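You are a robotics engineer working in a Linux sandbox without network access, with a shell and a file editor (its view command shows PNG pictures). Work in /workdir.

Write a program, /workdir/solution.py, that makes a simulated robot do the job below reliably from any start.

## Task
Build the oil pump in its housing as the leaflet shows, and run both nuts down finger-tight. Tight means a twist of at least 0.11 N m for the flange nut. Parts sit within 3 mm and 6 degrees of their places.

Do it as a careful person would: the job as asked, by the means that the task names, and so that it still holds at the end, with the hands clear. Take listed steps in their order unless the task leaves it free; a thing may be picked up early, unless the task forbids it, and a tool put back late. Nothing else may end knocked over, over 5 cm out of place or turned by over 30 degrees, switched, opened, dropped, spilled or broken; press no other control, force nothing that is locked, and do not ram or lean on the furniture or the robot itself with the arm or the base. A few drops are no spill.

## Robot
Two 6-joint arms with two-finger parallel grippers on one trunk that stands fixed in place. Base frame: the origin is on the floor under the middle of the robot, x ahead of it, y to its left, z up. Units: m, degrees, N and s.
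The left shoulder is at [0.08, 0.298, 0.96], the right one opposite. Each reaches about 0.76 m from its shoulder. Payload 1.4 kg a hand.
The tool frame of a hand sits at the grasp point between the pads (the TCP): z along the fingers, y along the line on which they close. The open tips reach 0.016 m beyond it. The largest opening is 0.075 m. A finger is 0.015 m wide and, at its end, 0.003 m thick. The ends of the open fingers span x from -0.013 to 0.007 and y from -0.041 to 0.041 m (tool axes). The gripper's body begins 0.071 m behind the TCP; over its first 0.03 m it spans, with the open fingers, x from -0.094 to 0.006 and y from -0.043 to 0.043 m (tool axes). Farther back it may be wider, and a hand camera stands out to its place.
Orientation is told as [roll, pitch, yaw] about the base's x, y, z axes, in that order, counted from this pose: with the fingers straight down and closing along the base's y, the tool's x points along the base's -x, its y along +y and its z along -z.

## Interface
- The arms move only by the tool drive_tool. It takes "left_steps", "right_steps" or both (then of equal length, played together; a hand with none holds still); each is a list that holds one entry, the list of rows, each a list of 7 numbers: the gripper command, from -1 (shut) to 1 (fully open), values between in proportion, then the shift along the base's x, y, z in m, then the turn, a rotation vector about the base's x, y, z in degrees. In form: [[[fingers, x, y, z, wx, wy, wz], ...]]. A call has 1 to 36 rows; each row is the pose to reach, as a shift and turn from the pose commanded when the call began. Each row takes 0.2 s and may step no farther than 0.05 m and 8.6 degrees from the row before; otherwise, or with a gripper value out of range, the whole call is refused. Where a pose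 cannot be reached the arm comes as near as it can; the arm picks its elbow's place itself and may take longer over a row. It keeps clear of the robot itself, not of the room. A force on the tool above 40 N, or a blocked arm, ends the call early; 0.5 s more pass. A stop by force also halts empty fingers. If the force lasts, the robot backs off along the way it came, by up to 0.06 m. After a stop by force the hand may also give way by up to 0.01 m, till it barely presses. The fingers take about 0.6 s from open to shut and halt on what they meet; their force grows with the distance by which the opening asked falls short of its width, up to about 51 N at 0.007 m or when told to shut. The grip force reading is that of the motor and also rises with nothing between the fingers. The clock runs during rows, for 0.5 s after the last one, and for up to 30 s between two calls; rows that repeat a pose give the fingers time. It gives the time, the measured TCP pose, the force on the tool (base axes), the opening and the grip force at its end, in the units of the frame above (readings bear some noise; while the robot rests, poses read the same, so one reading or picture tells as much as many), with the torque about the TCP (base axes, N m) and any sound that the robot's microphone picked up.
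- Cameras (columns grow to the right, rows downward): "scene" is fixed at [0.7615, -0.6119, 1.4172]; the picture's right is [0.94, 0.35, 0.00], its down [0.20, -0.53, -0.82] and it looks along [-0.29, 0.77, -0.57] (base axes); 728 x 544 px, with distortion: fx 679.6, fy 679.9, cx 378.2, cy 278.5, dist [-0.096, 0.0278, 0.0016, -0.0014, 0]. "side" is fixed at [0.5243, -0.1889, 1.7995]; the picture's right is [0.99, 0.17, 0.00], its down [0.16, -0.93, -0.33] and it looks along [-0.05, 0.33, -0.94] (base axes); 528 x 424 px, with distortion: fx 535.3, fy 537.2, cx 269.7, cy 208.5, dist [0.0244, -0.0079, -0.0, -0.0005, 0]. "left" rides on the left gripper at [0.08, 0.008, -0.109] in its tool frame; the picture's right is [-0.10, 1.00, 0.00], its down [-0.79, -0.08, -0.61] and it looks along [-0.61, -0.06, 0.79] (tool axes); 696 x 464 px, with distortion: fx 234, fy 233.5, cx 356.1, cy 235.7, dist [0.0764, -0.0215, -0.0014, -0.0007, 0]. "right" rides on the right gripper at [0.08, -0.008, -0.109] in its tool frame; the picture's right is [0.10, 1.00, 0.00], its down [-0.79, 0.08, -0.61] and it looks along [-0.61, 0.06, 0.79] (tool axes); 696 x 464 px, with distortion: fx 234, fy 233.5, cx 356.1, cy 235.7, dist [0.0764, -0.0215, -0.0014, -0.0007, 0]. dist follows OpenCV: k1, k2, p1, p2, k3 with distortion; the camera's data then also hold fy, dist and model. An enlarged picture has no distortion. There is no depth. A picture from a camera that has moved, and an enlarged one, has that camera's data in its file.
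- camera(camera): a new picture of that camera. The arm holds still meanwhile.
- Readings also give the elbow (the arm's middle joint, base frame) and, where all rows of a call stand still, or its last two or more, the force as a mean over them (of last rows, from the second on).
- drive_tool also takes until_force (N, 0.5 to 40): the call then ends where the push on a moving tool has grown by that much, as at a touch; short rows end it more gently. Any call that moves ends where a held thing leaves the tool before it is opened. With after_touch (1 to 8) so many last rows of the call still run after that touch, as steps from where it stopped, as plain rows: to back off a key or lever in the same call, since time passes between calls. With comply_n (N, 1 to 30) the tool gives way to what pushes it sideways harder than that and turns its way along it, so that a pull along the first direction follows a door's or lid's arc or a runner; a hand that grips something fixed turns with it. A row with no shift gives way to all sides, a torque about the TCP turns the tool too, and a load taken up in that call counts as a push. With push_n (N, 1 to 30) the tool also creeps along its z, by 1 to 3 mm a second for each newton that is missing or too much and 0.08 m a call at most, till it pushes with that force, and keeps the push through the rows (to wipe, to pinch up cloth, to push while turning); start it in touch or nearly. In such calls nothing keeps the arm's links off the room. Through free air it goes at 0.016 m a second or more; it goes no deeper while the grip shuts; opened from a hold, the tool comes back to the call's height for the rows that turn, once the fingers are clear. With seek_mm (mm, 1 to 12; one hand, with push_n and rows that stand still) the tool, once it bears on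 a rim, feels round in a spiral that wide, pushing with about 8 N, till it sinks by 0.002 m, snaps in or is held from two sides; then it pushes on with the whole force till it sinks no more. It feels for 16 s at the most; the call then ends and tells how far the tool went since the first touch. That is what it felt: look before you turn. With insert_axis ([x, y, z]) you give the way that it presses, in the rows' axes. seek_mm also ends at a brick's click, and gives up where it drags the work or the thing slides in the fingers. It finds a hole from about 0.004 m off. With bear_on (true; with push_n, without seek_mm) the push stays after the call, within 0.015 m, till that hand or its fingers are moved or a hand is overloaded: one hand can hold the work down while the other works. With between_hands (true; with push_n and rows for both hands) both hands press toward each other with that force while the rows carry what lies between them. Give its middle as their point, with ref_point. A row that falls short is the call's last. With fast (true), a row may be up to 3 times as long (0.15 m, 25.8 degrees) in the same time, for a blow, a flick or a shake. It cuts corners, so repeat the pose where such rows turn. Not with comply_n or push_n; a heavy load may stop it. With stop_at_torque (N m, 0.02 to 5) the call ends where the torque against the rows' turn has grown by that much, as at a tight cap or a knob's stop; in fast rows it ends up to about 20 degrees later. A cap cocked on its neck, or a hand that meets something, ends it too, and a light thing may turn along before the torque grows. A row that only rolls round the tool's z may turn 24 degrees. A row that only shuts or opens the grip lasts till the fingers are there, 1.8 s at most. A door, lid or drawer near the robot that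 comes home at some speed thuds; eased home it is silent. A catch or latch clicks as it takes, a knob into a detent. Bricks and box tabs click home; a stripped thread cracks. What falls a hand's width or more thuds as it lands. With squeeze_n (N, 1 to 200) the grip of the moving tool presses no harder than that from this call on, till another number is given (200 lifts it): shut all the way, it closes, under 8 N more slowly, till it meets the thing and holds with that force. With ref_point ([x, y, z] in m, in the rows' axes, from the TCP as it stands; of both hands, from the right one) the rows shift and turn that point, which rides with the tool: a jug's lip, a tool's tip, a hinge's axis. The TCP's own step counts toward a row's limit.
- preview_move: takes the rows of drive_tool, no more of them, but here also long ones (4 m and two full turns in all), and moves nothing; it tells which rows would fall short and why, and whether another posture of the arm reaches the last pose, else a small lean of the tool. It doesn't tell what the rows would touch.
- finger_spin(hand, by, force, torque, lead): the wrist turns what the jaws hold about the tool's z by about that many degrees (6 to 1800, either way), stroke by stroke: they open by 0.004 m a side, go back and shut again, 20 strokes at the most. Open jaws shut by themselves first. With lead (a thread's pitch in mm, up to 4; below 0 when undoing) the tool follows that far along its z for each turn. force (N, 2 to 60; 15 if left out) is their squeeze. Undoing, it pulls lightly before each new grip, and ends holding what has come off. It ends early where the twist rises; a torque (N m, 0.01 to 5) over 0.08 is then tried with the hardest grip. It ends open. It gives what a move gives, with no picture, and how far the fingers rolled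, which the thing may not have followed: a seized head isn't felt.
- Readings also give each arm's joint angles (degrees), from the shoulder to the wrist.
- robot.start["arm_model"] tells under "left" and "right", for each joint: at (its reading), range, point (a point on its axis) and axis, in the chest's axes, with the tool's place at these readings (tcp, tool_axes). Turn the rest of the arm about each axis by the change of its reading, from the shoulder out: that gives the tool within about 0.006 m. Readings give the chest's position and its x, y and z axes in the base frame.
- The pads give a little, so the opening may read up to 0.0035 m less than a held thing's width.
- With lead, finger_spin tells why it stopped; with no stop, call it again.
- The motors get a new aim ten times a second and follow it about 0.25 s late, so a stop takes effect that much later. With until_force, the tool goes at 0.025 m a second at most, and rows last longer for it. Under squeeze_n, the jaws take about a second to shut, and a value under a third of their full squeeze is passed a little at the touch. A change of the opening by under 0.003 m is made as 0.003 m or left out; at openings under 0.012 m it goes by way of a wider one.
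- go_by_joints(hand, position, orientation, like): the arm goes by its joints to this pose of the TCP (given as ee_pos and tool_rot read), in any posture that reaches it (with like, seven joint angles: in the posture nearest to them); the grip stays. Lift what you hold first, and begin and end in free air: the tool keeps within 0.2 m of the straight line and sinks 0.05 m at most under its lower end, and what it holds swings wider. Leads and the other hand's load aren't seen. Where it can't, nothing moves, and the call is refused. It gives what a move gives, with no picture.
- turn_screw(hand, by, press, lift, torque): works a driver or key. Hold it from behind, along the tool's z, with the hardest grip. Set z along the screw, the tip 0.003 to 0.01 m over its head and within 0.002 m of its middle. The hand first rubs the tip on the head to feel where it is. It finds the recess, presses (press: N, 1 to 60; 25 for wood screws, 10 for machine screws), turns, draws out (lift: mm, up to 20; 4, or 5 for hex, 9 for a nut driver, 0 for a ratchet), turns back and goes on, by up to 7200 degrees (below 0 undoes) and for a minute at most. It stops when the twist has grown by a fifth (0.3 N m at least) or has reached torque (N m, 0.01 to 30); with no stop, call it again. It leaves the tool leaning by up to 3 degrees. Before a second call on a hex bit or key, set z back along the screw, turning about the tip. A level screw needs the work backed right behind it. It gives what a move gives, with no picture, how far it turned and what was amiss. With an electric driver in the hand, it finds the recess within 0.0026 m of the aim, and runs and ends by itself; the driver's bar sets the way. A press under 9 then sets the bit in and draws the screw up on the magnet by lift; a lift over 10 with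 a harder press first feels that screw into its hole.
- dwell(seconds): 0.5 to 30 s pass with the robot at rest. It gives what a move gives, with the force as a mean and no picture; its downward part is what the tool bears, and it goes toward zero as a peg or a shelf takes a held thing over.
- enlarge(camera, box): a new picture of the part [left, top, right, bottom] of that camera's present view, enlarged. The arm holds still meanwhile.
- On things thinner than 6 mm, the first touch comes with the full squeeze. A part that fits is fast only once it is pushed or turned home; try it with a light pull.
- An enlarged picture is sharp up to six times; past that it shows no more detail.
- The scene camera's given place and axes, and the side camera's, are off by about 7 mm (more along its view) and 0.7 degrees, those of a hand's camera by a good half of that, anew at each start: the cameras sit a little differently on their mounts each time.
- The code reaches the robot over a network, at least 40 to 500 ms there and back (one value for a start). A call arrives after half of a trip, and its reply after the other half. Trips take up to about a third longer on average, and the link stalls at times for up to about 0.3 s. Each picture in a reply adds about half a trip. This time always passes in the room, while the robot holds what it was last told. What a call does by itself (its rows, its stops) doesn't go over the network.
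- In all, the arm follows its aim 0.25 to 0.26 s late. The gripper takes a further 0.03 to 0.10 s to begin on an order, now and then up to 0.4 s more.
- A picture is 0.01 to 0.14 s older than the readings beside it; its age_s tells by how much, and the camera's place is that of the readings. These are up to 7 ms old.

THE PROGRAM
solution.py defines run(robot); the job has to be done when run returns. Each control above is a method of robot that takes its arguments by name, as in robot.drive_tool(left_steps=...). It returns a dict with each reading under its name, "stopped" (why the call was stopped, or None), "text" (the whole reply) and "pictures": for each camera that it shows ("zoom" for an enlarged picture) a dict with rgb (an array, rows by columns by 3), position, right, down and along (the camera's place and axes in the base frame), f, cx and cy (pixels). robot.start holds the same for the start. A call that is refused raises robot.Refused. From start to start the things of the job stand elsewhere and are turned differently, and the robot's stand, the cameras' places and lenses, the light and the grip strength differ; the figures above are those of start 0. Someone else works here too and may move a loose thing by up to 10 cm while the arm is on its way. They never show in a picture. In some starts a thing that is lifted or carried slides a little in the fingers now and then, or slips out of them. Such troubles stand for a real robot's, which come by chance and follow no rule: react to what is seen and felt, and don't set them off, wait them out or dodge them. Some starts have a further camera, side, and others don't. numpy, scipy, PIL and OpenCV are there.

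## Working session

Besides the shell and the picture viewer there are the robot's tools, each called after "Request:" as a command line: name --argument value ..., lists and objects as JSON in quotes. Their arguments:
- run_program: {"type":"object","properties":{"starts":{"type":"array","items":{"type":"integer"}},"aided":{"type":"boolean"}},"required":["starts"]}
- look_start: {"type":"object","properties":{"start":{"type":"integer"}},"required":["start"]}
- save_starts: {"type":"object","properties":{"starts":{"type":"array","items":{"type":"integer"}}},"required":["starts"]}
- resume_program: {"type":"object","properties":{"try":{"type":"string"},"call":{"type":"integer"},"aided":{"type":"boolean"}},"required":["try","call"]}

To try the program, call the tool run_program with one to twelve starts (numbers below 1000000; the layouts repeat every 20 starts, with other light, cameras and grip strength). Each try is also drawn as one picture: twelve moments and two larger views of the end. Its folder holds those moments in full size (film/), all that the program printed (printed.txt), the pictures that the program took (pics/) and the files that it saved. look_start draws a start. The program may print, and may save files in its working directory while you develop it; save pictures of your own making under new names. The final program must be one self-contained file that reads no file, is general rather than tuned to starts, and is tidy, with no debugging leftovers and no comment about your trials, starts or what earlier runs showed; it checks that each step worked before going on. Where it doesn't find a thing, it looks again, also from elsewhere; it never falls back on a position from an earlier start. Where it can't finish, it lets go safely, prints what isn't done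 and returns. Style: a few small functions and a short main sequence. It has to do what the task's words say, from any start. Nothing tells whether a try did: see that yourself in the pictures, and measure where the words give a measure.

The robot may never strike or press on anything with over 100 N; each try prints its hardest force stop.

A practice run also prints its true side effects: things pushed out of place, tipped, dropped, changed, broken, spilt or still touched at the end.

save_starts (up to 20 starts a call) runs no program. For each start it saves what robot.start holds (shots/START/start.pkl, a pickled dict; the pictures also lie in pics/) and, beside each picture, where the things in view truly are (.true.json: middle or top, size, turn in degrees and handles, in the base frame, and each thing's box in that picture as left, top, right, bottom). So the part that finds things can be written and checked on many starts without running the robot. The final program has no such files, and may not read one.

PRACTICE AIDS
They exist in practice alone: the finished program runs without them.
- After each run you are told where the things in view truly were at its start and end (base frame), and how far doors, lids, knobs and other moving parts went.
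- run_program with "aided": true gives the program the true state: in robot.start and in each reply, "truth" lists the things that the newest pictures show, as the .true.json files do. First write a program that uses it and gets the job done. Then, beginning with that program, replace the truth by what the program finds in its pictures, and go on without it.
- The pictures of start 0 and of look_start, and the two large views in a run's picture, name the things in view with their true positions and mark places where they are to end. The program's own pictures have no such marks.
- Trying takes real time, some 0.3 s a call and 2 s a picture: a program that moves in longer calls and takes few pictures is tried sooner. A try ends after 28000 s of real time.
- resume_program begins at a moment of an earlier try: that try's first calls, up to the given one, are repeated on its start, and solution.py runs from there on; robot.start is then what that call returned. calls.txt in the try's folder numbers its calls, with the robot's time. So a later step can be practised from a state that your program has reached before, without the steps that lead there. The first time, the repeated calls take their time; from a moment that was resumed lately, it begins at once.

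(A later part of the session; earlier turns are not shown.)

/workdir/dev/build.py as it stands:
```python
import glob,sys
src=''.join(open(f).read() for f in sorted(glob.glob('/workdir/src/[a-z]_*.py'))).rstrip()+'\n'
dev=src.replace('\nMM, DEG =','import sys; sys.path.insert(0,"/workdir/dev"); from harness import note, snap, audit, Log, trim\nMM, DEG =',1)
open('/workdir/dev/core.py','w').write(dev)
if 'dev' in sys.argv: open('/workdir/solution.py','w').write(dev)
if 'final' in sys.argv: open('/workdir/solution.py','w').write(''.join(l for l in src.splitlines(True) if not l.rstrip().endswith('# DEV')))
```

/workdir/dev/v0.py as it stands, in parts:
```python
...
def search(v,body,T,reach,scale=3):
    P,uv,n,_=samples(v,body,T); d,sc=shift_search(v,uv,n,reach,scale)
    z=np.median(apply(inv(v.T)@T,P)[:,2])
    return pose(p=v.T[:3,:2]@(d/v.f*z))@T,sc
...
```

```bash
cd /workdir/src; cat f_*.py g_*.py h_*.py
```

```text
# ---------------------------------------------------------------- getting about

def hand_pose(point, yaw, tilt):
    """The tool at a point, its camera side turned away from `yaw` and its fingers leaning toward it."""
    return shift(*point) @ turn(Z, yaw) @ turn(Y, -tilt) @ DOWN


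def clearance(obstacles, poses, skin):
    """How near a hand comes to anything in each pose; parts far from the fingers count as nearer."""
    points, margin = moved(poses, skin), 0.03 * np.maximum(norm(skin, axis=1) - 0.04, 0)
    return np.minimum(obstacles(points, 0.03) - margin, 3 * (points[..., Z] - BENCH_HEIGHT - 2 * margin)).min(-1)


def joint_path(arm, start, end):
    way = gap(arm.nominal(start), arm.nominal(end))
    t = np.linspace(0, 1, int(max(norm(way[:3]) / 0.025, abs(end - start).max() / (5 * DEG))) + 4)[1:, None]
    return start + (end - start) * t * t * (3 - 2 * t)


def passing_angles(arm, poses):
    """Joint angles for poses on the way; where the arm does not reach one, the fingers lean as far as it takes."""
    leans = np.arange(-40, 41) * DEG
    outward = np.array([shift(*at) @ turn(Z, heading(at - arm.shoulder[:3, 3])) for at in poses[:, :3, 3]])
    angles = arm.model.angles_for(outward @ turn(Y, leans[:, None]) @ inv(outward) @ poses)
    strain = abs(leans)[:, None] - 20 * np.minimum(joint_room(angles) + 2 * DEG, 0)
    return np.clip(angles[strain.argmin(0), range(len(poses))], JOINT_RANGE[0] - 3 * DEG, JOINT_RANGE[1] + 2 * DEG)


def travel(bench, arm, goal):
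    """Moves the hand up, across and down to a pose, as high as it takes to clear everything."""
    skin = np.vstack([OPEN_HAND] + ([moved(arm.hold, arm.part.body.skin)] if arm.part else []))[::2]
    start, obstacles = arm.tool, bench.obstacles(arm.part)
    for level in np.arange(0.05 if arm.part else 0.1, 0.3, 0.015) + BENCH_HEIGHT:
        lifted, above = (raised(pose, max(level - pose[Z, 3], 0)) for pose in (start, goal))
        across = joint_path(arm, *passing_angles(arm, np.array([lifted, above])))
        if clearance(obstacles, arm.model.frames((across, 0))[6], skin).min() > 18 * MM:
            break
    up, down = (passing_angles(arm, pose_path(a, b, 9 * MM)) if abs(a - b).max() > MM else []
                for a, b in ((start, lifted), (above, goal)))
    arm.follow(np.array([*up, *across, *down]))
    note('travel', arm.name, level, gap(arm.tool, goal))  # DEV


def home_pose(arm):
    """Clear of the work, with the hand's camera overlooking it."""
    return hand_pose((0.3, 0.49 * arm.sign, 1.0), 5 * DEG * arm.sign, 18 * DEG)


def go_home(bench, *arms):
    for arm in arms:
        if norm(gap(arm.tool, home_pose(arm))[:3]) > 0.03:
            travel(bench, arm, home_pose(arm))
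            arm.set_jaws(OPEN)
            arm.aim_known = False


def viewpoint(arm, target, aside, slant, distance):
    """The tool pose from which the hand's camera sees a point clear of its own fingers; angles in degrees."""
    yaw = heading(target - arm.shoulder[:3, 3]) + aside * DEG * arm.sign
    eye = hand_pose(target, yaw, slant * DEG) @ shift(z=-distance)
    return hand_pose(eye[:3, 3], yaw, (slant - 20) * DEG) @ shift(*-arm.model.mount[:3, 3])


def face(bench, arm, target, aside, slant, distance):
    """Brings a hand's camera to bear on a point, at more of a slant if the arm is too short."""
    for extra in range(0, 44, 4):
        pose = viewpoint(arm, target, aside, min(slant + extra, 64), distance + extra * 3 * MM)
        if joint_room(arm.model.angles_for(pose)) > 5 * DEG:
            break
    travel(bench, arm, pose)


def find_fingers(bench, arm):
    """Finds how the camera sits on a hand, from where it sees the fingers."""
    things = [(finger_edges(arm.width), SAME)]
    view = bench.look(arm, moved(arm.tool, box((0, 0.015), (-0.065, 0.065), (-0.04, 0.03))))
    view.pose, view.hands = arm.model.mount, []
    starts = [shift(*view.pose[:3, Z] * depth * MM) for depth in (-8, 0, 8)]
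    starts = [shift(*view.slide(placed(start, things), (), 18 * MM)[1]) @ start for start in starts]
    fit = best(fit_edges([view], things, start, spread(4, 4, 0.3, 0.3), prior=SAME) for start in starts)
    note('fingers', fit.quality, untwist(fit.pose))  # DEV
    if fit.quality > 0.6:
        arm.model.set_mount(inv(fit.pose) @ arm.model.mount, fit.cov)
    return fit.quality > 0.6


def calibrate(bench, arm):
    """Looks at the fingers, and at the jig from several sides."""
    mounted = False
    for sight in (0, 50, 0.4), (50, 35, 0.3), (0, 25, 0.28), (-50, 35, 0.3), (15, 62, 0.34):
        face(bench, arm, raised(bench.jig, 0.03)[:3, 3], *sight)
        mounted = mounted or find_fingers(bench, arm)
        bench.take_bearing(arm, bench.look(arm))
    return mounted and len(arm.model.sightings) >= 3


# ---------------------------------------------------------------- finding things

GRID_STEP = 3 * MM


def grid(xs, ys):
    return np.stack(np.meshgrid(np.arange(*xs, GRID_STEP), np.arange(*ys, GRID_STEP), [0.0]), -1)[:, :, 0]


def votes(seen, colour):
    """From the colours seen by some views: near 1 where they agree on this one, near -1 where on the bare bench."""
    seen = np.array(seen)
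    return ((seen == colour).sum(0) - (seen == 'bench').sum(0)) / ((seen != '').sum(0) + 0.5)


def spots_of(floor, score, size):
    """The points of a grid where blobs of about some size have their middles, the strongest first."""
    score = ndimage.gaussian_filter(score.clip(0), size / GRID_STEP)
    score += 0.1 * ndimage.gaussian_filter(score, 3 * size / GRID_STEP)
    peaks = (score == ndimage.maximum_filter(score, int(4 * size / GRID_STEP))) & (score > 0.07)
    note('spots', np.sort(score[peaks])[::-1][:8].round(2).tolist())  # DEV
    return floor[peaks][np.argsort(-score[peaks])]


def recognise(bench, views, body, guesses):
    """How well the views show a body near any of some poses, and where."""
    things, blockers, reach = [(body, SAME)], bench.things(), min(0.8 * body.radius + 5 * MM, 0.06)
    ranked = sorted(guesses, key=lambda pose: -sum(view.slide([(body, pose)], blockers, reach)[0] for view in views))
    fits = max(([locate([view], things, pose, spread(20, 0.5, 1, 8), blockers, reach) for view in views]
                for pose in ranked[:3]), key=lambda fits: sum(fit.quality for fit in fits))
    note('recognise', round(body.radius * 1e3), [round(f.quality, 2) for f in fits], [(f.pose[:3, 3] * 1e3).round().tolist() for f in fits])  # DEV
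    snap(f'recognise {round(body.radius * 1e3)}', views, [(body, best(fits).pose)], blockers)  # DEV
    pose = best(fits).pose
    weights = [fit.quality ** 8 * view.leverage(pose)[:2, :2] + 1e-9 * np.eye(2) for fit, view in zip(fits, views)]
    middle = np.linalg.solve(sum(weights), sum(weight @ fit.pose[:2, 3] for weight, fit in zip(weights, fits)))
    shown, whole = (sum(len(view.outline([(body, pose)], some)[0]) for view in views) for some in (blockers, ()))
    return np.mean([fit.quality for fit in fits]) * (shown > 0.5 * whole), shift(*middle - pose[:2, 3]) @ pose


def find_jig(bench):
    """Finds the housing by its navy plate, with the arms drawn aside if they hide it."""
    floor = grid((0.2, 0.9), (-0.6, 0.6)) + (0, 0, BENCH_HEIGHT)
    for viewers in bench.cameras, bench.cameras + bench.arms:
        for viewer in viewers:
            views = [bench.look(viewer)]
            for spot in spots_of(floor, votes([views[0].colours(floor, ())], 'navy'), 0.045)[:3]:
                quality, pose = recognise(bench, views, JIG, shift(*spot) @ turn(Z, np.arange(0, 360, 9) * DEG))
                if quality > 0.65:
                    bench.jig = shift(*pose[:2, 3], BENCH_HEIGHT) @ turn(Z, heading(pose[:, X]))
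                    return True
        for arm in bench.arms:
            arm.follow(joint_path(arm, arm.angles, arm.model.angles_for(home_pose(arm))))
    raise Trouble('the pump housing is not to be seen')


def register_cameras(bench):
    for camera in bench.cameras:
        if not camera.known:
            bench.take_bearing(camera, bench.look(camera, moved(bench.jig, JIG.skin * 1.3)))


def forget_moved(bench, views):
    """Forgets the places of loose things where the views show the bare bench; True if there are any."""
    places = {part: moved(part.pose, 0.7 * part.body.skin + 0.3 * part.body.middle)
              for part in bench.loose if part.pose is not None}
    for part, core in places.items():
        note('vote', part.name, votes([view.colours(core, bench.things(part)) for view in views], part.colour).mean())  # DEV
        if votes([view.colours(core, bench.things(part)) for view in views], part.colour).mean() < -0.05:
            part.pose = None
    return any(part.pose is None for part in places)


def name_spot(bench, views, spot, parts, enough):
    """Looks closely at a spot with the two cameras that see it best; the part that is there gets its pose."""
    middle, size = spot + (0, 0, 8 * MM), 1.5 * max(part.body.radius for part in parts) + 0.01
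    patch = middle + box(*[np.linspace(-6, 6, 4) * MM] * 3)
    rim = spot + layers(ring(size), 0)
    merit = [np.mean(view.colours(patch, bench.things()) == parts[0].colour) * view.pixels_per_metre(shift(*spot))
             * np.isin(view.colours(rim, ()), ('bench', 'navy')).mean() for view in views]
    close = [bench.look(bench.viewers[i], middle + box((-size, size), (-size, size), (0, size)))
             for i in np.argsort(merit)[-2:] if merit[i] > 0]
    if close:
        kinds = {p.body: p for p in sorted(parts, key=lambda p: -norm(seat_pose(bench, p)[:3, 3] - spot))}
        quality, pose, part = max(((*recognise(bench, close, body, part.rests(spot)), part)
                                   for body, part in kinds.items()), key=lambda found: found[0])
        if quality > enough * (0.82 if part.body is SPRING else 1):  # a spring's outline has gaps
            part.pose = pose


def unexplained_spots(bench, views, colour, size):
    """Where the views show blobs of a colour on this workplace that no known thing accounts for."""
    places = grid((-0.48, 0.45), (-0.36, LEAFLET))
    floor = moved(bench.jig, places)
    floor[..., Z] += np.max([body.heights(moved(inv(at), floor)) for body, at in bench.things() if body in (JIG, HOLDER)], 0)
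    probes = floor + (0, 0, 10 * MM)
    rays = [probes - view.pose[:3, 3] for view in views]
    seen = np.array([view.colours(probes - 9 * MM * ray / ray[..., Z:], bench.things()) for view, ray in zip(views, rays)])
    bare = (seen == 'bench').any(0)
    on_bench = np.any([np.minimum(bare.cumsum(i), bare.sum(i, keepdims=True) - bare.cumsum(i)) > 9 for i in (0, 1)], 0)
    ours = (places[..., X] < NEIGHBOUR[X]) | (places[..., Y] < NEIGHBOUR[Y])
    stands_out = (colour != 'grey') | (floor[..., Z] < BENCH_HEIGHT + 20 * MM)
    return spots_of(floor, votes(seen, colour) * on_bench * ours * stands_out, size)


def find_missing(bench, views, enough):
    """Examines the spots that have the colour of a missing thing."""
    for colour in 'wood', 'grey', 'blue', 'yellow':
        kin = [part for part in bench.loose if part.colour == colour and part.pose is None]
        for spot in unexplained_spots(bench, views, colour, 0.25 * min(p.body.radius for p in kin))[:10] if kin else ():
            missing = [part for part in kin if part.pose is None]
            if missing and not any(part.covers(spot) for part in kin if part not in missing):
                name_spot(bench, views, spot, missing, enough)


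def survey(bench, wanted):
    """Checks that the loose things are where they were, and looks for those that are not, also from nearer by."""
    for ahead, enough in (None, 0.7), (0.42, 0.65), (0.6, 0.55):
        for arm in bench.arms if ahead else ():
            face(bench, arm, np.array([ahead, 0.2 * arm.sign, BENCH_HEIGHT]), -20, 30, 0.36)
        register_cameras(bench)
        views = bench.look_around(*bench.arms)
        forget_moved(bench, views)
        find_missing(bench, views, enough)
        snap('survey', views, bench.things())  # DEV
        audit(bench)  # DEV
        if all(part.pose is not None for part in bench.loose):
            break
    go_home(bench, *bench.arms)
    if wanted.pose is None:
        raise Trouble(f'the {wanted.name} is not to be seen')


# ---------------------------------------------------------------- choosing grips

SPINS = np.arange(0, 360, 6)
TILTS = np.r_[-90, -78, -42:42:6, 42:64:3, 78:115:12]  # those near 90 are for parts that lie on their side
JAW_GAP = 12 * MM
TRUNK_FRONT = 0.175


def grips_on(part):
    """All tool poses on a part, by spin about its axis and by tilt of the fingers."""
    leaning = turn(Y, -TILTS * DEG) @ DOWN
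    tips = moved(leaning, box(FINGER[0, 1:3], [0], FINGER[0, :1]) * MM)
    leaning[:, X, 3], leaning[:, Z, 3] = 4.6 * MM - tips[..., X].max(1), -tips[..., Z].min(1)
    leaning[abs(TILTS) > 70, Z, 3] += 12 * MM * (part.body is INNER_ROTOR)  # the fingers have to clear its lobes
    return shift(*np.r_[part.axis, part.tips] * MM) @ turn(Z, SPINS * DEG)[:, None] @ leaning


def grip_costs(bench, part, pose, obstacles, fine=False):
    """How awkward each grip is for each arm, with the part at a pose; `fine` work wants a well bent elbow."""
    tools = pose @ grips_on(part)
    angles, higher = np.array([[arm.model.angles_for(raised(tools, up)) for arm in bench.arms] for up in (0, 0.035)])
    room = np.minimum(joint_room(angles), joint_room(higher)) + 2 * DEG
    usable = (room > 0).any(0) & (abs(tools[..., Z, Y]) < 0.3) & (tools[..., Z, Z] < -0.3)
    usable &= moved(tools, np.vstack(hand_corners(OPEN)) * MM)[..., X].min(-1) > TRUNK_FRONT
    clear = np.zeros(usable.shape)
    clear[usable] = clearance(obstacles, tools[usable], hand_skin(part.width * MM + JAW_GAP))
    cost = (4.2 * np.exp(-room / (6 * DEG)) + (1 + 3 * fine) * np.exp((JOINT_RANGE[0, 2] - angles[..., 2]) / (25 * DEG))
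            + (angles[..., 5] / (70 * DEG)) ** 2 + ((TILTS - 22) / 25) ** 2 + 30 * np.exp(-clear / (2.5 * MM))
            + (tools[..., Z, Y] / 0.1) ** 2 + 20 * (TILTS < -60))
    for tried in part.tried:
        cost += 2 * np.exp(-norm((tools - tried) * [2, 2, 2, 50], axis=(-2, -1)) ** 2)
    return np.where((room > 0) & (clear > 1 * MM), cost, np.inf)


def off_flats(part):
    """A nut is best taken by its flats."""
    return 1.0 * ((SPINS % 60 != 30) & (part.body is NUT))[:, None]


def seat_pose(bench, part, height=None, yaw=0.0):
    x, y, z = part.seat
    return bench.jig @ shift(x * MM, y * MM, (z if height is None else height) * MM) @ turn(Z, yaw)


def turned_stations(bench, part, pose, obstacles, step, fine=False):
    """(pose, grip costs) of an upright part, turned in steps of some degrees about the axis of its grips."""
    costs, axis = grip_costs(bench, part, pose, obstacles, fine), shift(*np.multiply(part.axis, MM))
    return [(pose @ axis @ turn(Z, yaw * DEG) @ inv(axis), np.roll(costs, -yaw // 6, axis=1)) for yaw in range(0, 360, step)]


def free_spots(obstacles, radius):
    """A few clear places on the bench, apart from each other, the most central first."""
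    spots, chosen = box(np.arange(0.32, 0.6, 0.02), np.arange(-0.3, 0.31, 0.02), [BENCH_HEIGHT]), []
    room = obstacles(spots, radius)
    for spot in sorted(spots[room == room.max()], key=lambda spot: norm(spot[:2] - (0.36, 0))):
        if all(norm(spot - other) > 0.11 for other in chosen):
            chosen.append(spot)
    return chosen[:7]


def layovers(bench, part, start, obstacles, room):
    """Stations on the bench where a part can be taken anew: standing, or lying as it does now but turned."""
    stations = []
    for spot in free_spots(obstacles, part.body.radius + room):
        stations += turned_stations(bench, part, shift(*spot), obstacles, 12)
        for yaw in SPINS[::5] if part.lies else ():
            pose = shift(*spot[:2]) @ turn(Z, yaw * DEG) @ shift(*-start[:2, 3]) @ start
            pose = raised(pose, BENCH_HEIGHT - moved(pose, part.body.skin)[:, Z].min())
            stations.append((pose, grip_costs(bench, part, pose, obstacles)))
    return stations


@dataclass
class Leg:
    """One carry of a part."""
    part: Part
    arm: Arm
    grip: np.ndarray
    start: np.ndarray
    goal: np.ndarray
    to_seat: bool
    cost: float


def easiest_leg(bench, part, start, obstacles, seats, stops):
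    take, stations = grip_costs(bench, part, start, obstacles) + off_flats(part), seats + stops
    totals = np.array([take + costs for _, costs in stations])
    goal, arm, spin, tilt = np.unravel_index(totals.argmin(), totals.shape)
    note('plan', part.name, totals.min(), bench.arms[arm].name, SPINS[spin], TILTS[tilt], goal < len(seats), stations[goal][0][:3, 3])  # DEV
    grip = grips_on(part)[spin, tilt]
    return Leg(part, bench.arms[arm], grip, start, stations[goal][0], goal < len(seats), totals.min())


def leg_to_seat(bench, part, start):
    """The first leg of the easiest way to the seat."""
    obstacles = bench.obstacles(part)
    seats = turned_stations(bench, part, seat_pose(bench, part, part.release + 6), obstacles,
                            part.period if part.keyed else 6, fine=True)
    leg = easiest_leg(bench, part, start, obstacles, seats, [])
    if leg.cost < 8:
        return leg
    places, stops = layovers(bench, part, start, obstacles, 0.03), []
    for _ in range(2):
        onward = np.min([costs for _, costs in seats + stops], axis=0) + off_flats(part)
        stops = [(pose, costs + (costs + onward).min() + 2) for pose, costs in places]
    return easiest_leg(bench, part, start, obstacles, seats, stops)


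def leg_aside(bench, part):
    obstacles = bench.obstacles(part)
    return easiest_leg(bench, part, part.pose, obstacles, [], layovers(bench, part, part.pose, obstacles, 0.06))


def plan_leg(bench, part):
    """The next carry toward seating a part; if other parts hem it in, one of them is set aside first."""
    onward = min((leg_to_seat(bench, part, start) for start in part.equivalents), key=lambda leg: leg.cost)
    crowd = [other for other in bench.parts if other is not part and not other.seated and other.pose is not None
             and norm(moved(part.pose, part.body.skin) - other.pose[:3, 3], axis=1).min() < other.body.radius + 0.04]
    for leg in itertools.chain([onward], (leg_aside(bench, other) for other in crowd)):
        if leg.cost < np.inf:
            leg.part.pose = leg.start
            return leg
    raise part.lost('cannot be gripped where it is')
```

```bash
cd /workdir/src; cat i_*.py j_*.py k_*.py; cat ../dev/harness.py; cat ../dev/ed.py; cat ../dev/lg
```

```text
# ---------------------------------------------------------------- taking and placing

def look_closely(bench, arm, part, doubt):
    """Measures a part that may be `doubt` millimetres off against the hand; if the pump hides it, the pump instead."""
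    if in_sight(moved(part.pose, part.body.skin), arm.camera[:3, 3], bench.things(part)).mean() < 0.5:
        bench.take_bearing(arm, bench.look(arm))
        return
    view = bench.look(arm, part.around(4 * doubt * MM))
    if not bench.refit([view], part, spread(1, 0.5, 0.3, 3) * doubt ** 2, 4 * doubt * MM):
        raise part.lost('is not where it was')


def pick(bench, arm, part, grip):
    above = moved(part.pose, part.body.skin)[:, Z].max() - (part.pose @ grip)[Z, 3] + 28 * MM
    arm.opening = part.width * MM + JAW_GAP
    part.tried += part.pose @ grip,
    travel(bench, arm, raised(part.pose @ grip, above))
    if forget_moved(bench, bench.look_around(arm)):
        raise Trouble('something has been moved')
    look_closely(bench, arm, part, 4)
    arm.settle(raised(part.pose @ grip, above), across=1.2, up=4, tilt=1.5)
    arm.glide(raised(part.pose @ grip, 1 * MM), free=False)
    look_closely(bench, arm, part, 1.5)
    arm.settle(raised(part.pose @ grip, -1.3 * MM * part.lies))  # well below its widest, or it rolls away
    note('at grip', gap(arm.tool, part.pose @ grip))  # DEV
    if norm(gap(arm.tool, part.pose @ grip)[:3]) > 3.5 * MM:
        raise part.lost('does not get between the fingers')
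    hold = inv(arm.tool) @ part.pose
    arm.set_jaws(0)
    note('shut', arm.width, gap(arm.tool, part.pose @ grip))  # DEV
    if abs(arm.width / MM - part.width) > 3.5:
        arm.set_jaws(part.width * MM + JAW_GAP)
        raise part.lost('was missed by the grip')
    arm.part, arm.hold, arm.origin = part, hold, part.pose
    arm.glide(raised(arm.tool, 15 * MM))


def let_go(arm):
    arm.set_jaws(arm.width + 10 * MM)
    arm.part = None
    arm.glide(raised(arm.tool, 0.04))


def watch(bench, arm, pose):
    """Brings the free hand's camera to where it best sees the held part at a pose, well clear of the other arm."""
    watcher, tool, target = bench.other(arm), pose @ inv(arm.hold), pose[:3, 3]
    blockers = placed(tool, hand_blocks(arm.width)) + bench.things(arm.part)
    limbs, obstacles = cKDTree(arm.skeleton(arm.angles)), bench.obstacles()

    def merit(lookout):
        angles, eye = watcher.model.angles_for(lookout), (lookout @ watcher.model.mount)[:3, 3]
        body = watcher.skeleton(angles)
        free = joint_room(angles) > 5 * DEG and limbs.query(body)[0].min() > 0.12 and obstacles(body, 1).min() > 0.05
        crossing = norm(np.cross(unit(eye - target), unit(arm.camera[:3, 3] - target)))
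        return free * crossing * in_sight(moved(pose, arm.part.body.skin[::3]), eye, blockers).mean()

    lookouts = [viewpoint(watcher, target, *sight) for sight in box(range(-45, 46, 15), (42, 52, 62), [0.38])]
    travel(bench, watcher, max([home_pose(watcher), *lookouts], key=merit))


def measure_held(bench, arm):
    """Finds how the part sits in the hand, with both hands' cameras."""
    part = arm.part
    part.pose = arm.tool @ arm.hold
    views = bench.look_at_pump(bench.arms, part)
    part.pose = arm.tool @ arm.hold
    if not (arm.holds and bench.refit(views, part, spread(4, 4, 5, 5), 12 * MM)):
        raise Trouble(f'the {part.name} is not seen in the hand')
    arm.hold = inv(arm.tool) @ part.pose


def line_up(bench, arm, gate):
    """Brings the held part to hover just over a pose."""
    if joint_room(arm.model.angles_for(gate @ inv(arm.hold))) < -5 * DEG:
        raise Trouble(f'the {arm.part.name} has slid too far in the fingers')
    arm.glide(raised(gate, 4 * MM) @ inv(arm.hold))
    for _ in range(5):
        arm.settle(raised(gate, 2.5 * MM), arm.hold, across=0.4, up=1.2, tilt=0.6)
        measure_held(bench, arm)
        miss = gap(arm.part.pose, gate)
        note('hover', miss)  # DEV
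        if norm(miss[:2]) < 0.6 * MM and norm(miss[3:]) < 1.5 * DEG:
            break


def lower(arm, goal):
    """Leads the held part down to a pose in short steps, with a wiggle if it catches; False if it stays caught."""
    def lead_to(height, angle=0):
        arm.glide(raised(goal, height) @ turn(Z, angle * DEG) @ inv(arm.hold), 2 * MM, free=False)
        note('down', height, angle, gap(arm.tool @ arm.hold, goal), arm.reply[arm.name + '_wrist_force'])  # DEV
        return gap(goal, arm.tool @ arm.hold)[Z]

    for height in np.arange(0, gap(goal, arm.tool @ arm.hold)[Z] - 2 * MM, 4 * MM)[::-1]:
        if lead_to(height) > height + (3.2 if height == 0 else 6) * MM:
            wiggles = (0, 2, -2, 0) if arm.part.keyed else (0, -8, -16)
            if all(lead_to(height - 2 * MM, angle) > height + 3.2 * MM for angle in wiggles):
                return False
    return True


def mesh_angle(bench):
    """How far the inner rotor has to be turned to mesh with the outer one, as that has come to lie."""
    outer, inner = bench.parts[:2]
    views = bench.look_at_pump(bench.arms, outer)
    outer.pose = best(fit_edges(views, outer.things, seat_pose(bench, outer, yaw=yaw * DEG), spread(0.3, 0.3, 0.3, 10),
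                                bench.things(outer)) for yaw in range(0, outer.period, 12)).pose
    note('mesh', bench.yaw_of(outer.pose) / DEG)  # DEV
    return wrapped(bench.yaw_of(outer.pose), outer.period * DEG) * inner.period / outer.period


def insert(bench, arm, goal):
    """Leads the held part through each of its gates and lets it go; `goal` tells how it is to be turned."""
    part, yaw = arm.part, bench.yaw_of(goal)
    travel(bench, arm, seat_pose(bench, part, part.gates[0] + 16, yaw) @ inv(arm.hold))
    watch(bench, arm, seat_pose(bench, part, part.gates[0], yaw))
    measure_held(bench, arm)
    if part.body is INNER_ROTOR:
        yaw += mesh_angle(bench)
    elif not part.keyed:
        yaw = bench.yaw_of(part.pose)
    for gate, depth in zip(part.gates, [*np.subtract(part.gates[:-1], 8), part.release]):
        for _ in range(5):
            line_up(bench, arm, seat_pose(bench, part, gate, yaw))
            if lower(arm, seat_pose(bench, part, depth, yaw)):
                break
        else:
            raise Trouble(f'the {part.name} does not go in')
    if part.body is INNER_ROTOR:
        arm.glide(seat_pose(bench, part, part.release, bench.yaw_of(goal)) @ inv(arm.hold), free=False)
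    part.pose = seat_pose(bench, part, yaw=bench.yaw_of(arm.tool @ arm.hold))
    let_go(arm)


def set_down(bench, arm, goal):
    """Puts the held part on the bench, to be looked for afresh."""
    part = arm.part
    travel(bench, arm, raised(goal, 18 * MM) @ inv(arm.hold))
    part.pose = arm.tool @ arm.hold
    if bench.refit([bench.look(arm, part.around(10 * MM))], part, spread(2, 2, 4, 4), 10 * MM):
        arm.hold = inv(arm.tool) @ part.pose
    arm.settle(raised(goal, 12 * MM), arm.hold, across=1.5, up=4, tilt=1)
    arm.glide(raised(goal, -5 * MM) @ inv(arm.hold), 2 * MM, free=False)
    note('set down', gap(arm.tool @ arm.hold, goal))  # DEV
    let_go(arm)
    part.pose = None


def look_over(bench, arm, part):
    """Measures a part on the pump, from other sides if need be; False if it is not to be seen.

    Parts in their bores show only from above; those on top are measured from two sides, to get their height.
    """
    on_top, views = part.seat[Z] >= DECK, []
    for aside, slant in [(30, 40), (-30, 40), (0, 16)] if on_top else [(0, 16), (40, 16), (-40, 16)]:
        face(bench, arm, seat_pose(bench, part, DECK)[:3, 3], aside, slant, 0.26)
        views = (views if on_top else []) + bench.look_at_pump(bench.arms, part)
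        if bench.refit(views, part, spread(1, 6, 4, 12), 12 * MM, least=1 + on_top):
            return True
    return False


def check_seated(bench, arm, part):
    """Whether a part that was let go has come to rest in its seat."""
    seat = part.pose
    if not look_over(bench, arm, part):
        raise part.lost('is not seen in its seat')
    miss = gap(seat, part.pose)
    askew = part.body in (INNER_ROTOR, COVER) and abs(wrapped(bench.yaw_of(part.pose) / DEG, part.period)) > 3.5
    return norm(miss[:3]) < 2.5 * MM and norm(miss[3:5]) < 5 * DEG and not askew


def bring(bench, part):
    """Takes a part one leg of the way to its seat; True once it is there."""
    survey(bench, part)
    leg = plan_leg(bench, part)
    pick(bench, leg.arm, leg.part, leg.grip)
    (insert if leg.to_seat else set_down)(bench, leg.arm, leg.goal)
    go_home(bench, bench.other(leg.arm))
    part.seated = leg.to_seat and check_seated(bench, leg.arm, part)
    return part.seated


# ---------------------------------------------------------------- running a nut down

PITCH, NUT_HOME = 1.25, 51.3
TIGHT = 0.42  # N m as read; up to 0.2 of that is the wrist's own friction


def plan_strokes(bench, nut):
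    """The arm, the grip at which a stroke ends, and the longest stroke that pays."""
    obstacles = bench.obstacles(nut, also=[(INNER_ROTOR, raised(bench.parts[1].pose, 7 * MM))])
    costs = grip_costs(bench, nut, seat_pose(bench, nut, NUT_HOME + 5), obstacles, fine=True)
    costs += 0.4 * np.maximum(TILTS - 40, 0)  # flat fingers swing wide
    spans = 60, 120, 180
    totals = np.array([np.mean([np.roll(costs, -i, axis=1) for i in range(-1, span // 6 + 1)], axis=0) + 600 / span
                       for span in spans])
    span, arm, spin, tilt = np.unravel_index(totals.argmin(), totals.shape)
    note('strokes', totals.min(), arm, spans[span], SPINS[spin], TILTS[tilt])  # DEV
    if totals.min() == np.inf:
        raise Trouble(f'there is no room to turn the {nut.name}')
    return bench.arms[arm], grips_on(nut)[spin, tilt], spans[span] * DEG


class Spanner:
    """A hand at work on a nut. Angles count anticlockwise about the stud, from where a stroke ends."""
    OPENING = 28 * MM

    def __init__(self, bench, nut):
        self.bench, self.nut = bench, nut
        self.arm, self.grip, self.span = plan_strokes(bench, nut)

    @property
    def height(self):
        return (self.nut.pose[Z, 3] - BENCH_HEIGHT) / MM

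    @property
    def angle(self):
        return wrapped(heading(self.arm.tool[:, Y]) - heading(self.tool_at(self.span / 2)[:, Y])) + self.span / 2

    def tool_at(self, angle, above=0):
        return seat_pose(self.bench, self.nut, self.height + above, angle) @ self.grip

    def flats_near(self, angle):
        return angle + wrapped(heading(self.nut.pose[:, X]) - heading(self.tool_at(angle)[:, Y]), 60 * DEG)

    def swing(self, angle, step=7.5, **options):
        angles = np.linspace(self.angle, angle, int(abs(angle - self.angle) / (step * DEG)) + 2)[1:]
        return self.arm.follow(self.arm.model.angles_for(self.tool_at(angles)), **options)

    def inspect(self):
        return self.bench.refit(self.bench.look_at_pump([self.arm], self.nut), self.nut, spread(0.2, 1, 0.3, 10), 4 * MM)

    def approach(self):
        self.arm.opening = self.OPENING
        self.nut.tried += tuple(self.tool_at(np.linspace(0, self.span, 3)))
        travel(self.bench, self.arm, self.tool_at(self.span, 20))
        self.inspect()
        self.arm.settle(self.tool_at(self.span, 16), across=1.5, up=4, tilt=1.5)
        self.arm.glide(self.tool_at(self.span))

    def take_hold(self):
        self.swing(self.flats_near(self.span - 24 * DEG))
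        self.inspect()
        self.arm.settle(self.tool_at(self.flats_near(self.angle)), across=1.3, up=1.2, tilt=1.5)
        self.arm.set_jaws(0)
        if abs(self.arm.width / MM - self.nut.width) > 3.5:
            raise Trouble(f'the grip missed the {self.nut.name}')

    def tighten(self):
        """Leans on the nut a little more at a time; True if it stands up to the full twist."""
        stud, tool = seat_pose(self.bench, self.nut), self.arm.tool
        for extra in range(2, 21, 2):
            angles = self.arm.model.angles_for(np.array([tool, stud @ turn(Z, -extra * DEG) @ inv(stud) @ tool]))
            self.arm.send([angles[1] + self.arm.leads(np.sign(angles[1] - angles[0]))] * 2)
            note('tighten', extra, self.angle / DEG, self.arm.reply[self.arm.name + '_torque'], self.arm.width)  # DEV
            if self.arm.reply[f'{self.arm.name}_torque'][Z] > TIGHT:
                return True
        return False

    def stroke(self):
        """Turns the nut on by one stroke; True if it was tight almost from the start."""
        self.take_hold()
        start, nearly_home = self.angle, self.height < NUT_HOME + 1
        try:
            stopped = self.swing(0, 3.5 if nearly_home else 7.5, free=False, stop_at_torque=0.15)
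            return stopped and self.tighten() and start - self.angle < 30 * DEG
        finally:
            turned = self.angle - start
            note('stroke', self.height, start / DEG, self.angle / DEG, self.arm.width)  # DEV
            self.nut.pose = self.nut.pose @ turn(Z, turned) @ shift(z=PITCH * MM * turned / (2 * np.pi))
            self.arm.set_jaws(self.OPENING)


def run_down(bench, nut):
    """Runs a nut down its stud; True if it is then tight and lies on the cover."""
    survey(bench, nut)
    spanner = Spanner(bench, nut)
    spanner.approach()
    tight = any(spanner.stroke() for _ in range(45))
    seen = tight and look_over(bench, spanner.arm, nut)
    note('final height', spanner.height)  # DEV
    return seen and spanner.height < NUT_HOME + 1.2


# ---------------------------------------------------------------- the job

def stand_back(bench):
    """Takes both hands home. A part that is still held is put back; one that has dropped is to be looked for."""
    for arm in sorted(bench.arms, key=lambda arm: arm.holds):
        if arm.holds:
            set_down(bench, arm, arm.origin)
        if arm.part:
            arm.part.pose = None
        if arm.opening == 0:
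            let_go(arm)
        go_home(bench, arm)
    return True


def persist(bench, step, *things):
    """Repeats a step, each time from the hands' home, until it has worked; False if it never does."""
    for _ in range(10):
        try:
            if bench.jig is not None:
                stand_back(bench)
            if step(bench, *things):
                return True
        except (Trouble, bench.robot.Refused) as trouble:
            print(f'Setback: {trouble}')
            note('TROUBLE', trouble)  # DEV
    return False


def run(robot):
    robot = Log(robot)  # DEV
    bench = Bench(robot)
    steps = [('find the housing', find_jig),
             *[(f'calibrate the {arm.name} arm', calibrate, arm) for arm in bench.arms],
             *[(f'fit the {part.name}', bring, part) for part in bench.parts],
             *[(f'tighten the {nut.name}', run_down, nut) for nut in bench.parts[-2:]]]
    steps = trim(steps)  # DEV
    while steps and persist(bench, *steps[0][1:]):
        note('DONE', steps[0][0])  # DEV
        steps.pop(0)
    undone = [step[0] for step in steps]
    if bench.jig is not None and not persist(bench, stand_back):
        undone.append('take the hands away')
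    print(f'Not done: {", ".join(undone)}.' if undone else 'The pump is built and both nuts are tight.')
import pickle,time,numpy as np,sys,traceback
np.set_printoptions(precision=2,suppress=True,linewidth=200)
class Log:
    def __init__(s,robot):
        s.r=robot; s.start=robot.start; s.Refused=robot.Refused; s.f=open('log.txt','w',buffering=1); s.rec=open('calls.pkl','wb'); s.n=0; s.truth=robot.start.get('truth',[]); s.t=0
        pickle.dump(('start',{},s.strip(robot.start)),s.rec); CUR[0]=s
    def strip(s,r): return {**r,'pictures':{c:{k:v for k,v in p.items() if k!='rgb'} for c,p in r.get('pictures',{}).items()}}
    def say(s,*a): print(f'[{s.n} {s.t:.0f}]',*a,file=s.f)
    def __getattr__(s,name):
        def call(**k):
            s.n+=1
            try: r=getattr(s.r,name)(**k)
            except s.Refused as e:
                s.say('REFUSED',name,e); pickle.dump((name,k,str(e)),s.rec); raise
            s.t=r.get('time',s.t); pickle.dump((name,k,s.strip(r)),s.rec); s.rec.flush()
            if r.get('truth'): s.truth=r['truth']
            odd=[l for l in r['text'].split('\n') if not l.startswith(('time:','left_','right_','chest ','left joints','right joints'))]
            if (r.get('stopped') or odd) and name not in('camera','enlarge'): s.say('TEXT',name,r.get('stopped'),odd)
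            return r
        return call
def mmdeg(g): return g/np.r_[[1e-3]*3,[np.pi/180]*3]
CUR=[None]
def fmt(x):
    if isinstance(x,np.ndarray) and x.shape==(6,): return mmdeg(x)
    if isinstance(x,float): return round(float(x),4)
    return x
def note(*a):
    (CUR[0].say if CUR[0] else print)(*map(fmt,a))
def snap(tag,views,things,blockers=()):
    import os,cv2; from util import show
    if not CUR[0] or not views: return
    os.makedirs('snap',exist_ok=True)
    ims=[cv2.resize(show(v,things,list(blockers)),(696,464)) for v in views]
    ims=[i[::-1,::-1] if v.size[0]==696 else i for i,v in zip(ims,views)]
    cv2.imwrite(f'snap/{CUR[0].n:04d}_{tag.replace(" ","_")}.jpg',np.hstack(ims)[...,::-1])
NAMES={'outer rotor':'outer rotor','inner rotor':'inner rotor','plunger':'relief plunger','spring':'relief spring','cover':'pump cover','first nut':'flange nut','second nut':'flange nut'}
def audit(b):
    for p in b.loose:
        if p.pose is None: note('  AT',p.name,None); continue
        T=np.linalg.inv(b.jig)@p.pose; c=T@[*((p.body.low+p.body.high)/2e3),1]
        note('  AT',p.name,(c[:3]*1e3).round(1).tolist(),round(np.degrees(np.arctan2(T[1,0],T[0,0])),1),round(np.degrees(np.arccos(min(T[2,2],1))),1))

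import json,os
class Clumsy:
    """Recovery practice: hides the side camera and opens the fingers during a carry."""
    def __init__(s,robot,mode):
        s.r=robot; s.Refused=robot.Refused; s.mode=mode
        s.rng=np.random.default_rng(int(abs(sum(robot.start['left_ee_pos']))*1e4)+mode.get('seed',0))
        s.start=dict(robot.start); s.left=dict(mode.get('drops',{}))
        if s.rng.random()<mode.get('noside',0):
            s.start['pictures']={k:v for k,v in robot.start['pictures'].items() if k!='side'}; print('(practice: side camera hidden)')
    def __getattr__(s,name): return getattr(s.r,name)
    def drive_tool(s,**k):
        key=[x for x in k if x.endswith('_steps')][0]; rows=k[key][0]; part=PLAN[0]
        if rows[0][0]==-1 and max(r[3] for r in rows)>0.02 and s.left.get(part,0)>0 and len(rows)>8 and s.rng.random()<s.mode.get('p',1):
            s.left[part]-=1; n=int(s.rng.integers(2,8)); rows=[list(r) for r in rows[:n+2]]
            for r in rows[n-1:]: r[0]=0.8 if part=='outer rotor' else 0.1 if part=='cover' else -0.35
            s.r.drive_tool(**{key:[rows]}); r=s.r.drive_tool(**{key:[[[-1,0,0,0,0,0,0]]*2]})

            return {**r,'stopped':'practice drop: '+part}
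        return s.r.drive_tool(**k)
PLAN=[None]
MODE=json.load(open('/workdir/dev/mode.json')) if os.path.exists('/workdir/dev/mode.json') else {}
_note,_Log=note,Log
def note(*a):
    if a[0]=='plan': PLAN[0]=a[1]
    _note(*a)
def Log(robot): return _Log(Clumsy(robot,MODE) if MODE else robot)
def trim(steps): return steps[:MODE.get('steps',99)]
def sub(f,a,b,n=1):
    import glob
    f=glob.glob(f'/workdir/src/{f}_*.py')[0]; s=open(f).read(); assert s.count(a)>=1 and (n==0 or s.count(a)==n),(f,s.count(a),a); open(f,'w').write(s.replace(a,b))
#!/bin/bash
grep -vE "${4:-vote|spots|AT }" /workdir/runs/$1/log.txt | awk -F'[][ ]' -v a=$2 -v b=$3 '$2>=a && $2<=b' | cut -c1-150
```

```bash
cd /workdir/dev; ls ../runs | tail -15; R=$(ls ../runs | grep 026 | grep 504); grep -n "spring" ../runs/$R/log.txt | grep -v "vote\|AT " | cut -c1-170 | head -60
```

```text
025_start408
025_start419
025_start500
026_start500
026_start501
026_start502
026_start503
026_start504
026_start506
026_start509
026_start513
026_start515
026_start516
026_start517
026_start520
365:[273 470] plan spring 4.0068 left 336 45 True [ 0.55 -0.09  0.78]
374:[279 482] refit spring [0.73] [ 3.06 -2.34 -1.08 -0.87 -0.27 -4.79]
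380:[286 494] refit spring [0.7] [-0.64 -0.76  0.48 -0.1  -0.11  0.12]
401:[304 524] refit spring [0.67 0.81] [-1.48  1.46  1.47  0.8   1.82 -0.26]
407:[309 530] refit spring [0.64 0.8 ] [ 1.77 -1.53  7.83 -4.37 -2.99  0.13]
424:[324 552] refit spring [0.8  0.91] [ 0.02 -0.21  9.38  0.71  0.   -0.29]
444:[342 578] refit spring [0.62 0.91] [ 0.2   0.28  1.16  1.13 -0.74 -0.07]
450:[346 582] refit spring [0.67 0.96] [-0.    0.04  3.13 -0.61 -0.13 -0.05]
456:[350 587] refit spring [0.74 1.  ] [-0.04 -0.07  1.12 -0.19  0.39  0.08]
468:[360 611] refit spring [0.8  0.96] [-0.12  0.08  0.69  0.52  0.41  0.09]
474:[364 616] refit spring [0.78 0.96] [ 0.02 -0.02 -1.99 -0.32 -0.26 -0.21]
480:[368 620] refit spring [0.84 0.96] [ 0.02  0.02 -0.01 -0.02 -0.04 -0.26]
486:[372 625] refit spring [0.81 0.96] [ 0.08 -0.03  0.03  0.07 -0.23 -0.28]
492:[376 630] refit spring [0.73 1.  ] [ 0.13  0.   -2.42  0.46  0.29 -0.08]
504:[386 654] refit spring [0.68 0.95] [-0.03 -0.08 -1.52 -0.35 -0.11 -0.06]
510:[390 659] refit spring [0.74 0.95] [-0.1  -0.17 -0.04 -0.53  0.44 -0.14]
521:[399 671] refit spring [0.62 1.  ] [ 0.06  0.13  4.3   0.41 -0.39 -0.07]
527:[403 676] refit spring [0.68 0.96] [ 0.18  0.09 -0.14  0.56 -0.92 -0.07]
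533:[407 680] refit spring [0.8 1. ] [-0.06  0.17  1.    0.46  0.3  -0.14]
545:[417 704] refit spring [0.84 1.  ] [-0.03 -0.06 -0.15  0.07  0.32 -0.35]
551:[421 709] refit spring [0.84 1.  ] [ 0.05  0.15  4.67  1.55 -0.55 -0.29]
557:[425 714] refit spring [0.81 0.96] [ 0.15 -0.22 -4.67 -1.08 -0.19 -0.09]
563:[429 719] refit spring [0.67 0.96] [-0.13 -0.18 -0.5  -0.59  0.97 -0.08]
569:[433 724] refit spring [0.81 1.  ] [-0.14  0.04 -0.68 -0.24  0.14  0.22]
581:[443 748] refit spring [0.83 1.  ] [-0.04 -0.1  -0.09 -0.38  0.29  0.2 ]
587:[447 753] refit spring [0.88 1.  ] [ 0.05  0.06  0.02  0.31 -0.28  0.31]
593:[451 758] refit spring [0.62 1.  ] [ 0.06 -0.03  0.67 -0.27 -0.15 -0.  ]
599:[455 762] refit spring [0.69 0.96] [ 0.09  0.13  0.31  1.02 -0.45 -0.12]
605:[459 767] refit spring [0.78 0.96] [ 0.04 -0.01 -0.65 -0.69 -0.48 -0.14]
611:[463 782] TROUBLE the spring does not go in
614:[465 790] refit spring [0.89] [ 0.08  0.09 -0.05  1.03  1.08 -0.07]
634:[478 811] plan spring 5.1772 left 318 48 True [ 0.55 -0.09  0.78]
643:[484 826] refit spring [0.73] [ 2.24 -1.28 -0.18 -1.05  0.1  -2.28]
648:[490 837] refit spring [0.67] [-0.13 -2.41  0.03  0.04  0.12 -0.02]
662:[500 856] refit spring [0.63 0.68] [-1.59  2.45  0.41  0.02  0.68 -0.21]
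668:[505 862] refit spring [0.6  0.77] [-0.1   0.16  0.16  0.7   0.62 -0.18]
677:[512 871] refit spring [0.65 0.74] [ 0.08  0.08 -0.03 -0.2  -0.03 -0.27]
686:[519 885] refit spring [0.87 0.69] [-0.76  0.06 -0.19  0.81 -0.3   0.27]
687:[519 885] DONE fit the spring
```

```bash
cd /workdir/dev; grep -h "TROUBLE" ../runs/02[46]*/log.txt | cut -d']' -f2 | sort | uniq -c | sort -rn; nproc; free -g | head -2
```

```text
      7  TROUBLE something has been moved
      3  TROUBLE the plunger was missed by the grip
      1  TROUBLE the spring does not go in
      1  TROUBLE the right arm is held up
      1  TROUBLE the plunger does not go in
      1  TROUBLE the first nut is not where it was
      1  TROUBLE stopped in row 7 (left hand): the held thing left the tool; the commanded pose is now the measured one
      1  TROUBLE stopped in row 6 (left hand): the held thing left the tool; the commanded pose is now the measured one
      1  TROUBLE stopped in row 5 (left hand): the held thing left the tool; the commanded pose is now the measured one
      1  TROUBLE stopped in row 20 (right hand): the held thing left the tool; the commanded pose is now the measured one
2
               total        used        free      shared  buff/cache   available
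Mem:               3           0           3           0           0           3
```

```bash
cd /workdir/dev; grep -l "missed by the grip" ../runs/02[46]*/log.txt; cat > /tmp/downstat.py <<'E'
import sys,glob,re,numpy as np
for run in sys.argv[1:]:
    first={}
    for f in sorted(glob.glob(f'/workdir/runs/{run}_*/log.txt')):
        prev=None;part=None
        for l in open(f):
            w=l.split('] ',1)[-1]
            if w.startswith('plan '): part=re.match(r'plan ([a-z ]+?) [\di]',w).group(1)
            if w.startswith('down') and prev=='hover':
                v=[float(x) for x in re.search(r'\[(.*?)\]',w).group(1).split()]
                first.setdefault(part,[]).append(np.hypot(v[0],v[1]))
            if w.startswith(('down','hover')): prev=w.split()[0]
    print(run)
    for p,v in first.items(): print('  ',p,len(v),np.percentile(v,[50,75,90,100]).round(2))
E
python /tmp/downstat.py 024 026; cp /tmp/downstat.py .; python build.py; awk 'length>120{print FILENAME":"FNR": "length}' ../src/*.py | wc -l;  grep -hv "# DEV" ../src/*.py | awk 'length>120'
```

```text
../runs/024_start408/log.txt
024
   outer rotor 12 [0.83 0.99 1.4  3.44]
   inner rotor 13 [0.85 1.18 1.57 1.77]
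   plunger 14 [0.59 0.98 1.53 3.27]
   spring 14 [1.09 1.34 1.57 1.63]
   cover 24 [1.12 1.54 2.   2.17]
   first nut 16 [1.01 1.59 3.17 4.08]
   second nut 13 [0.77 0.96 1.34 2.58]
026
   outer rotor 12 [0.77 0.94 1.41 1.82]
   inner rotor 12 [0.98 1.17 1.32 1.36]
   plunger 19 [1.4  3.02 3.89 5.21]
   spring 20 [1.45 2.12 3.35 4.1 ]
   cover 25 [0.88 1.17 1.69 2.34]
   first nut 13 [1.02 1.33 1.41 1.47]
   second nut 15 [0.78 1.32 1.6  3.02]
16
COLOURS = dict(bench=(0, 0), navy=(0.04, 0.29), blue=(-0.22, 0.48), grey=(0.15, 0.09), wood=(0.37, -0.25), yellow=(0.22, -0.4))
        shown = self.frames(self.project(points)) & in_sight(points, self.pose[:3, 3], [*self.hands, *things, *blockers])
    for corners, counts in zip(hand_corners(width), 2 * [(9, 2, 5)] + 2 * [(6, 2, 6)] + [(7, 7, 2), (3, 3, 7), (4, 4, 4)]):
        return self.base @ inv(back), np.hstack([adjoint(inv(self.mount)), adjoint(back), *[by_joint * f for f in factors]])
        return motors + rates @ np.linalg.solve(rates.T @ rates + 0.01 * np.eye(3), reply[f'{self.name}_ee_pos'] - places[6])
            rows += list(np.linspace(rows[-1], aim, int(max(norm(step[:3]) / 0.047, norm(step[3:]) / (8.2 * DEG))) + 2)[1:])
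            steps = [[2 * self.opening / OPEN - 1, *(gap(self.nominal(self.aim), pose) / [1, 1, 1, DEG, DEG, DEG]).tolist()]
        return self.follow(self.model.angles_for(poses) + self.angles - self.model.angles_for(self.tool), free, **options)
            return np.min([tree.query(points, distance_upper_bound=limit)[0], leaflet, neighbour], axis=0).clip(0, limit)
    floor[..., Z] += np.max([body.heights(moved(inv(at), floor)) for body, at in bench.things() if body in (JIG, HOLDER)], 0)
    seen = np.array([view.colours(probes - 9 * MM * ray / ray[..., Z:], bench.things()) for view, ray in zip(views, rays)])
    return [(pose @ axis @ turn(Z, yaw * DEG) @ inv(axis), np.roll(costs, -yaw // 6, axis=1)) for yaw in range(0, 360, step)]
        return self.bench.refit(self.bench.look_at_pump([self.arm], self.nut), self.nut, spread(0.2, 1, 0.3, 10), 4 * MM)
```

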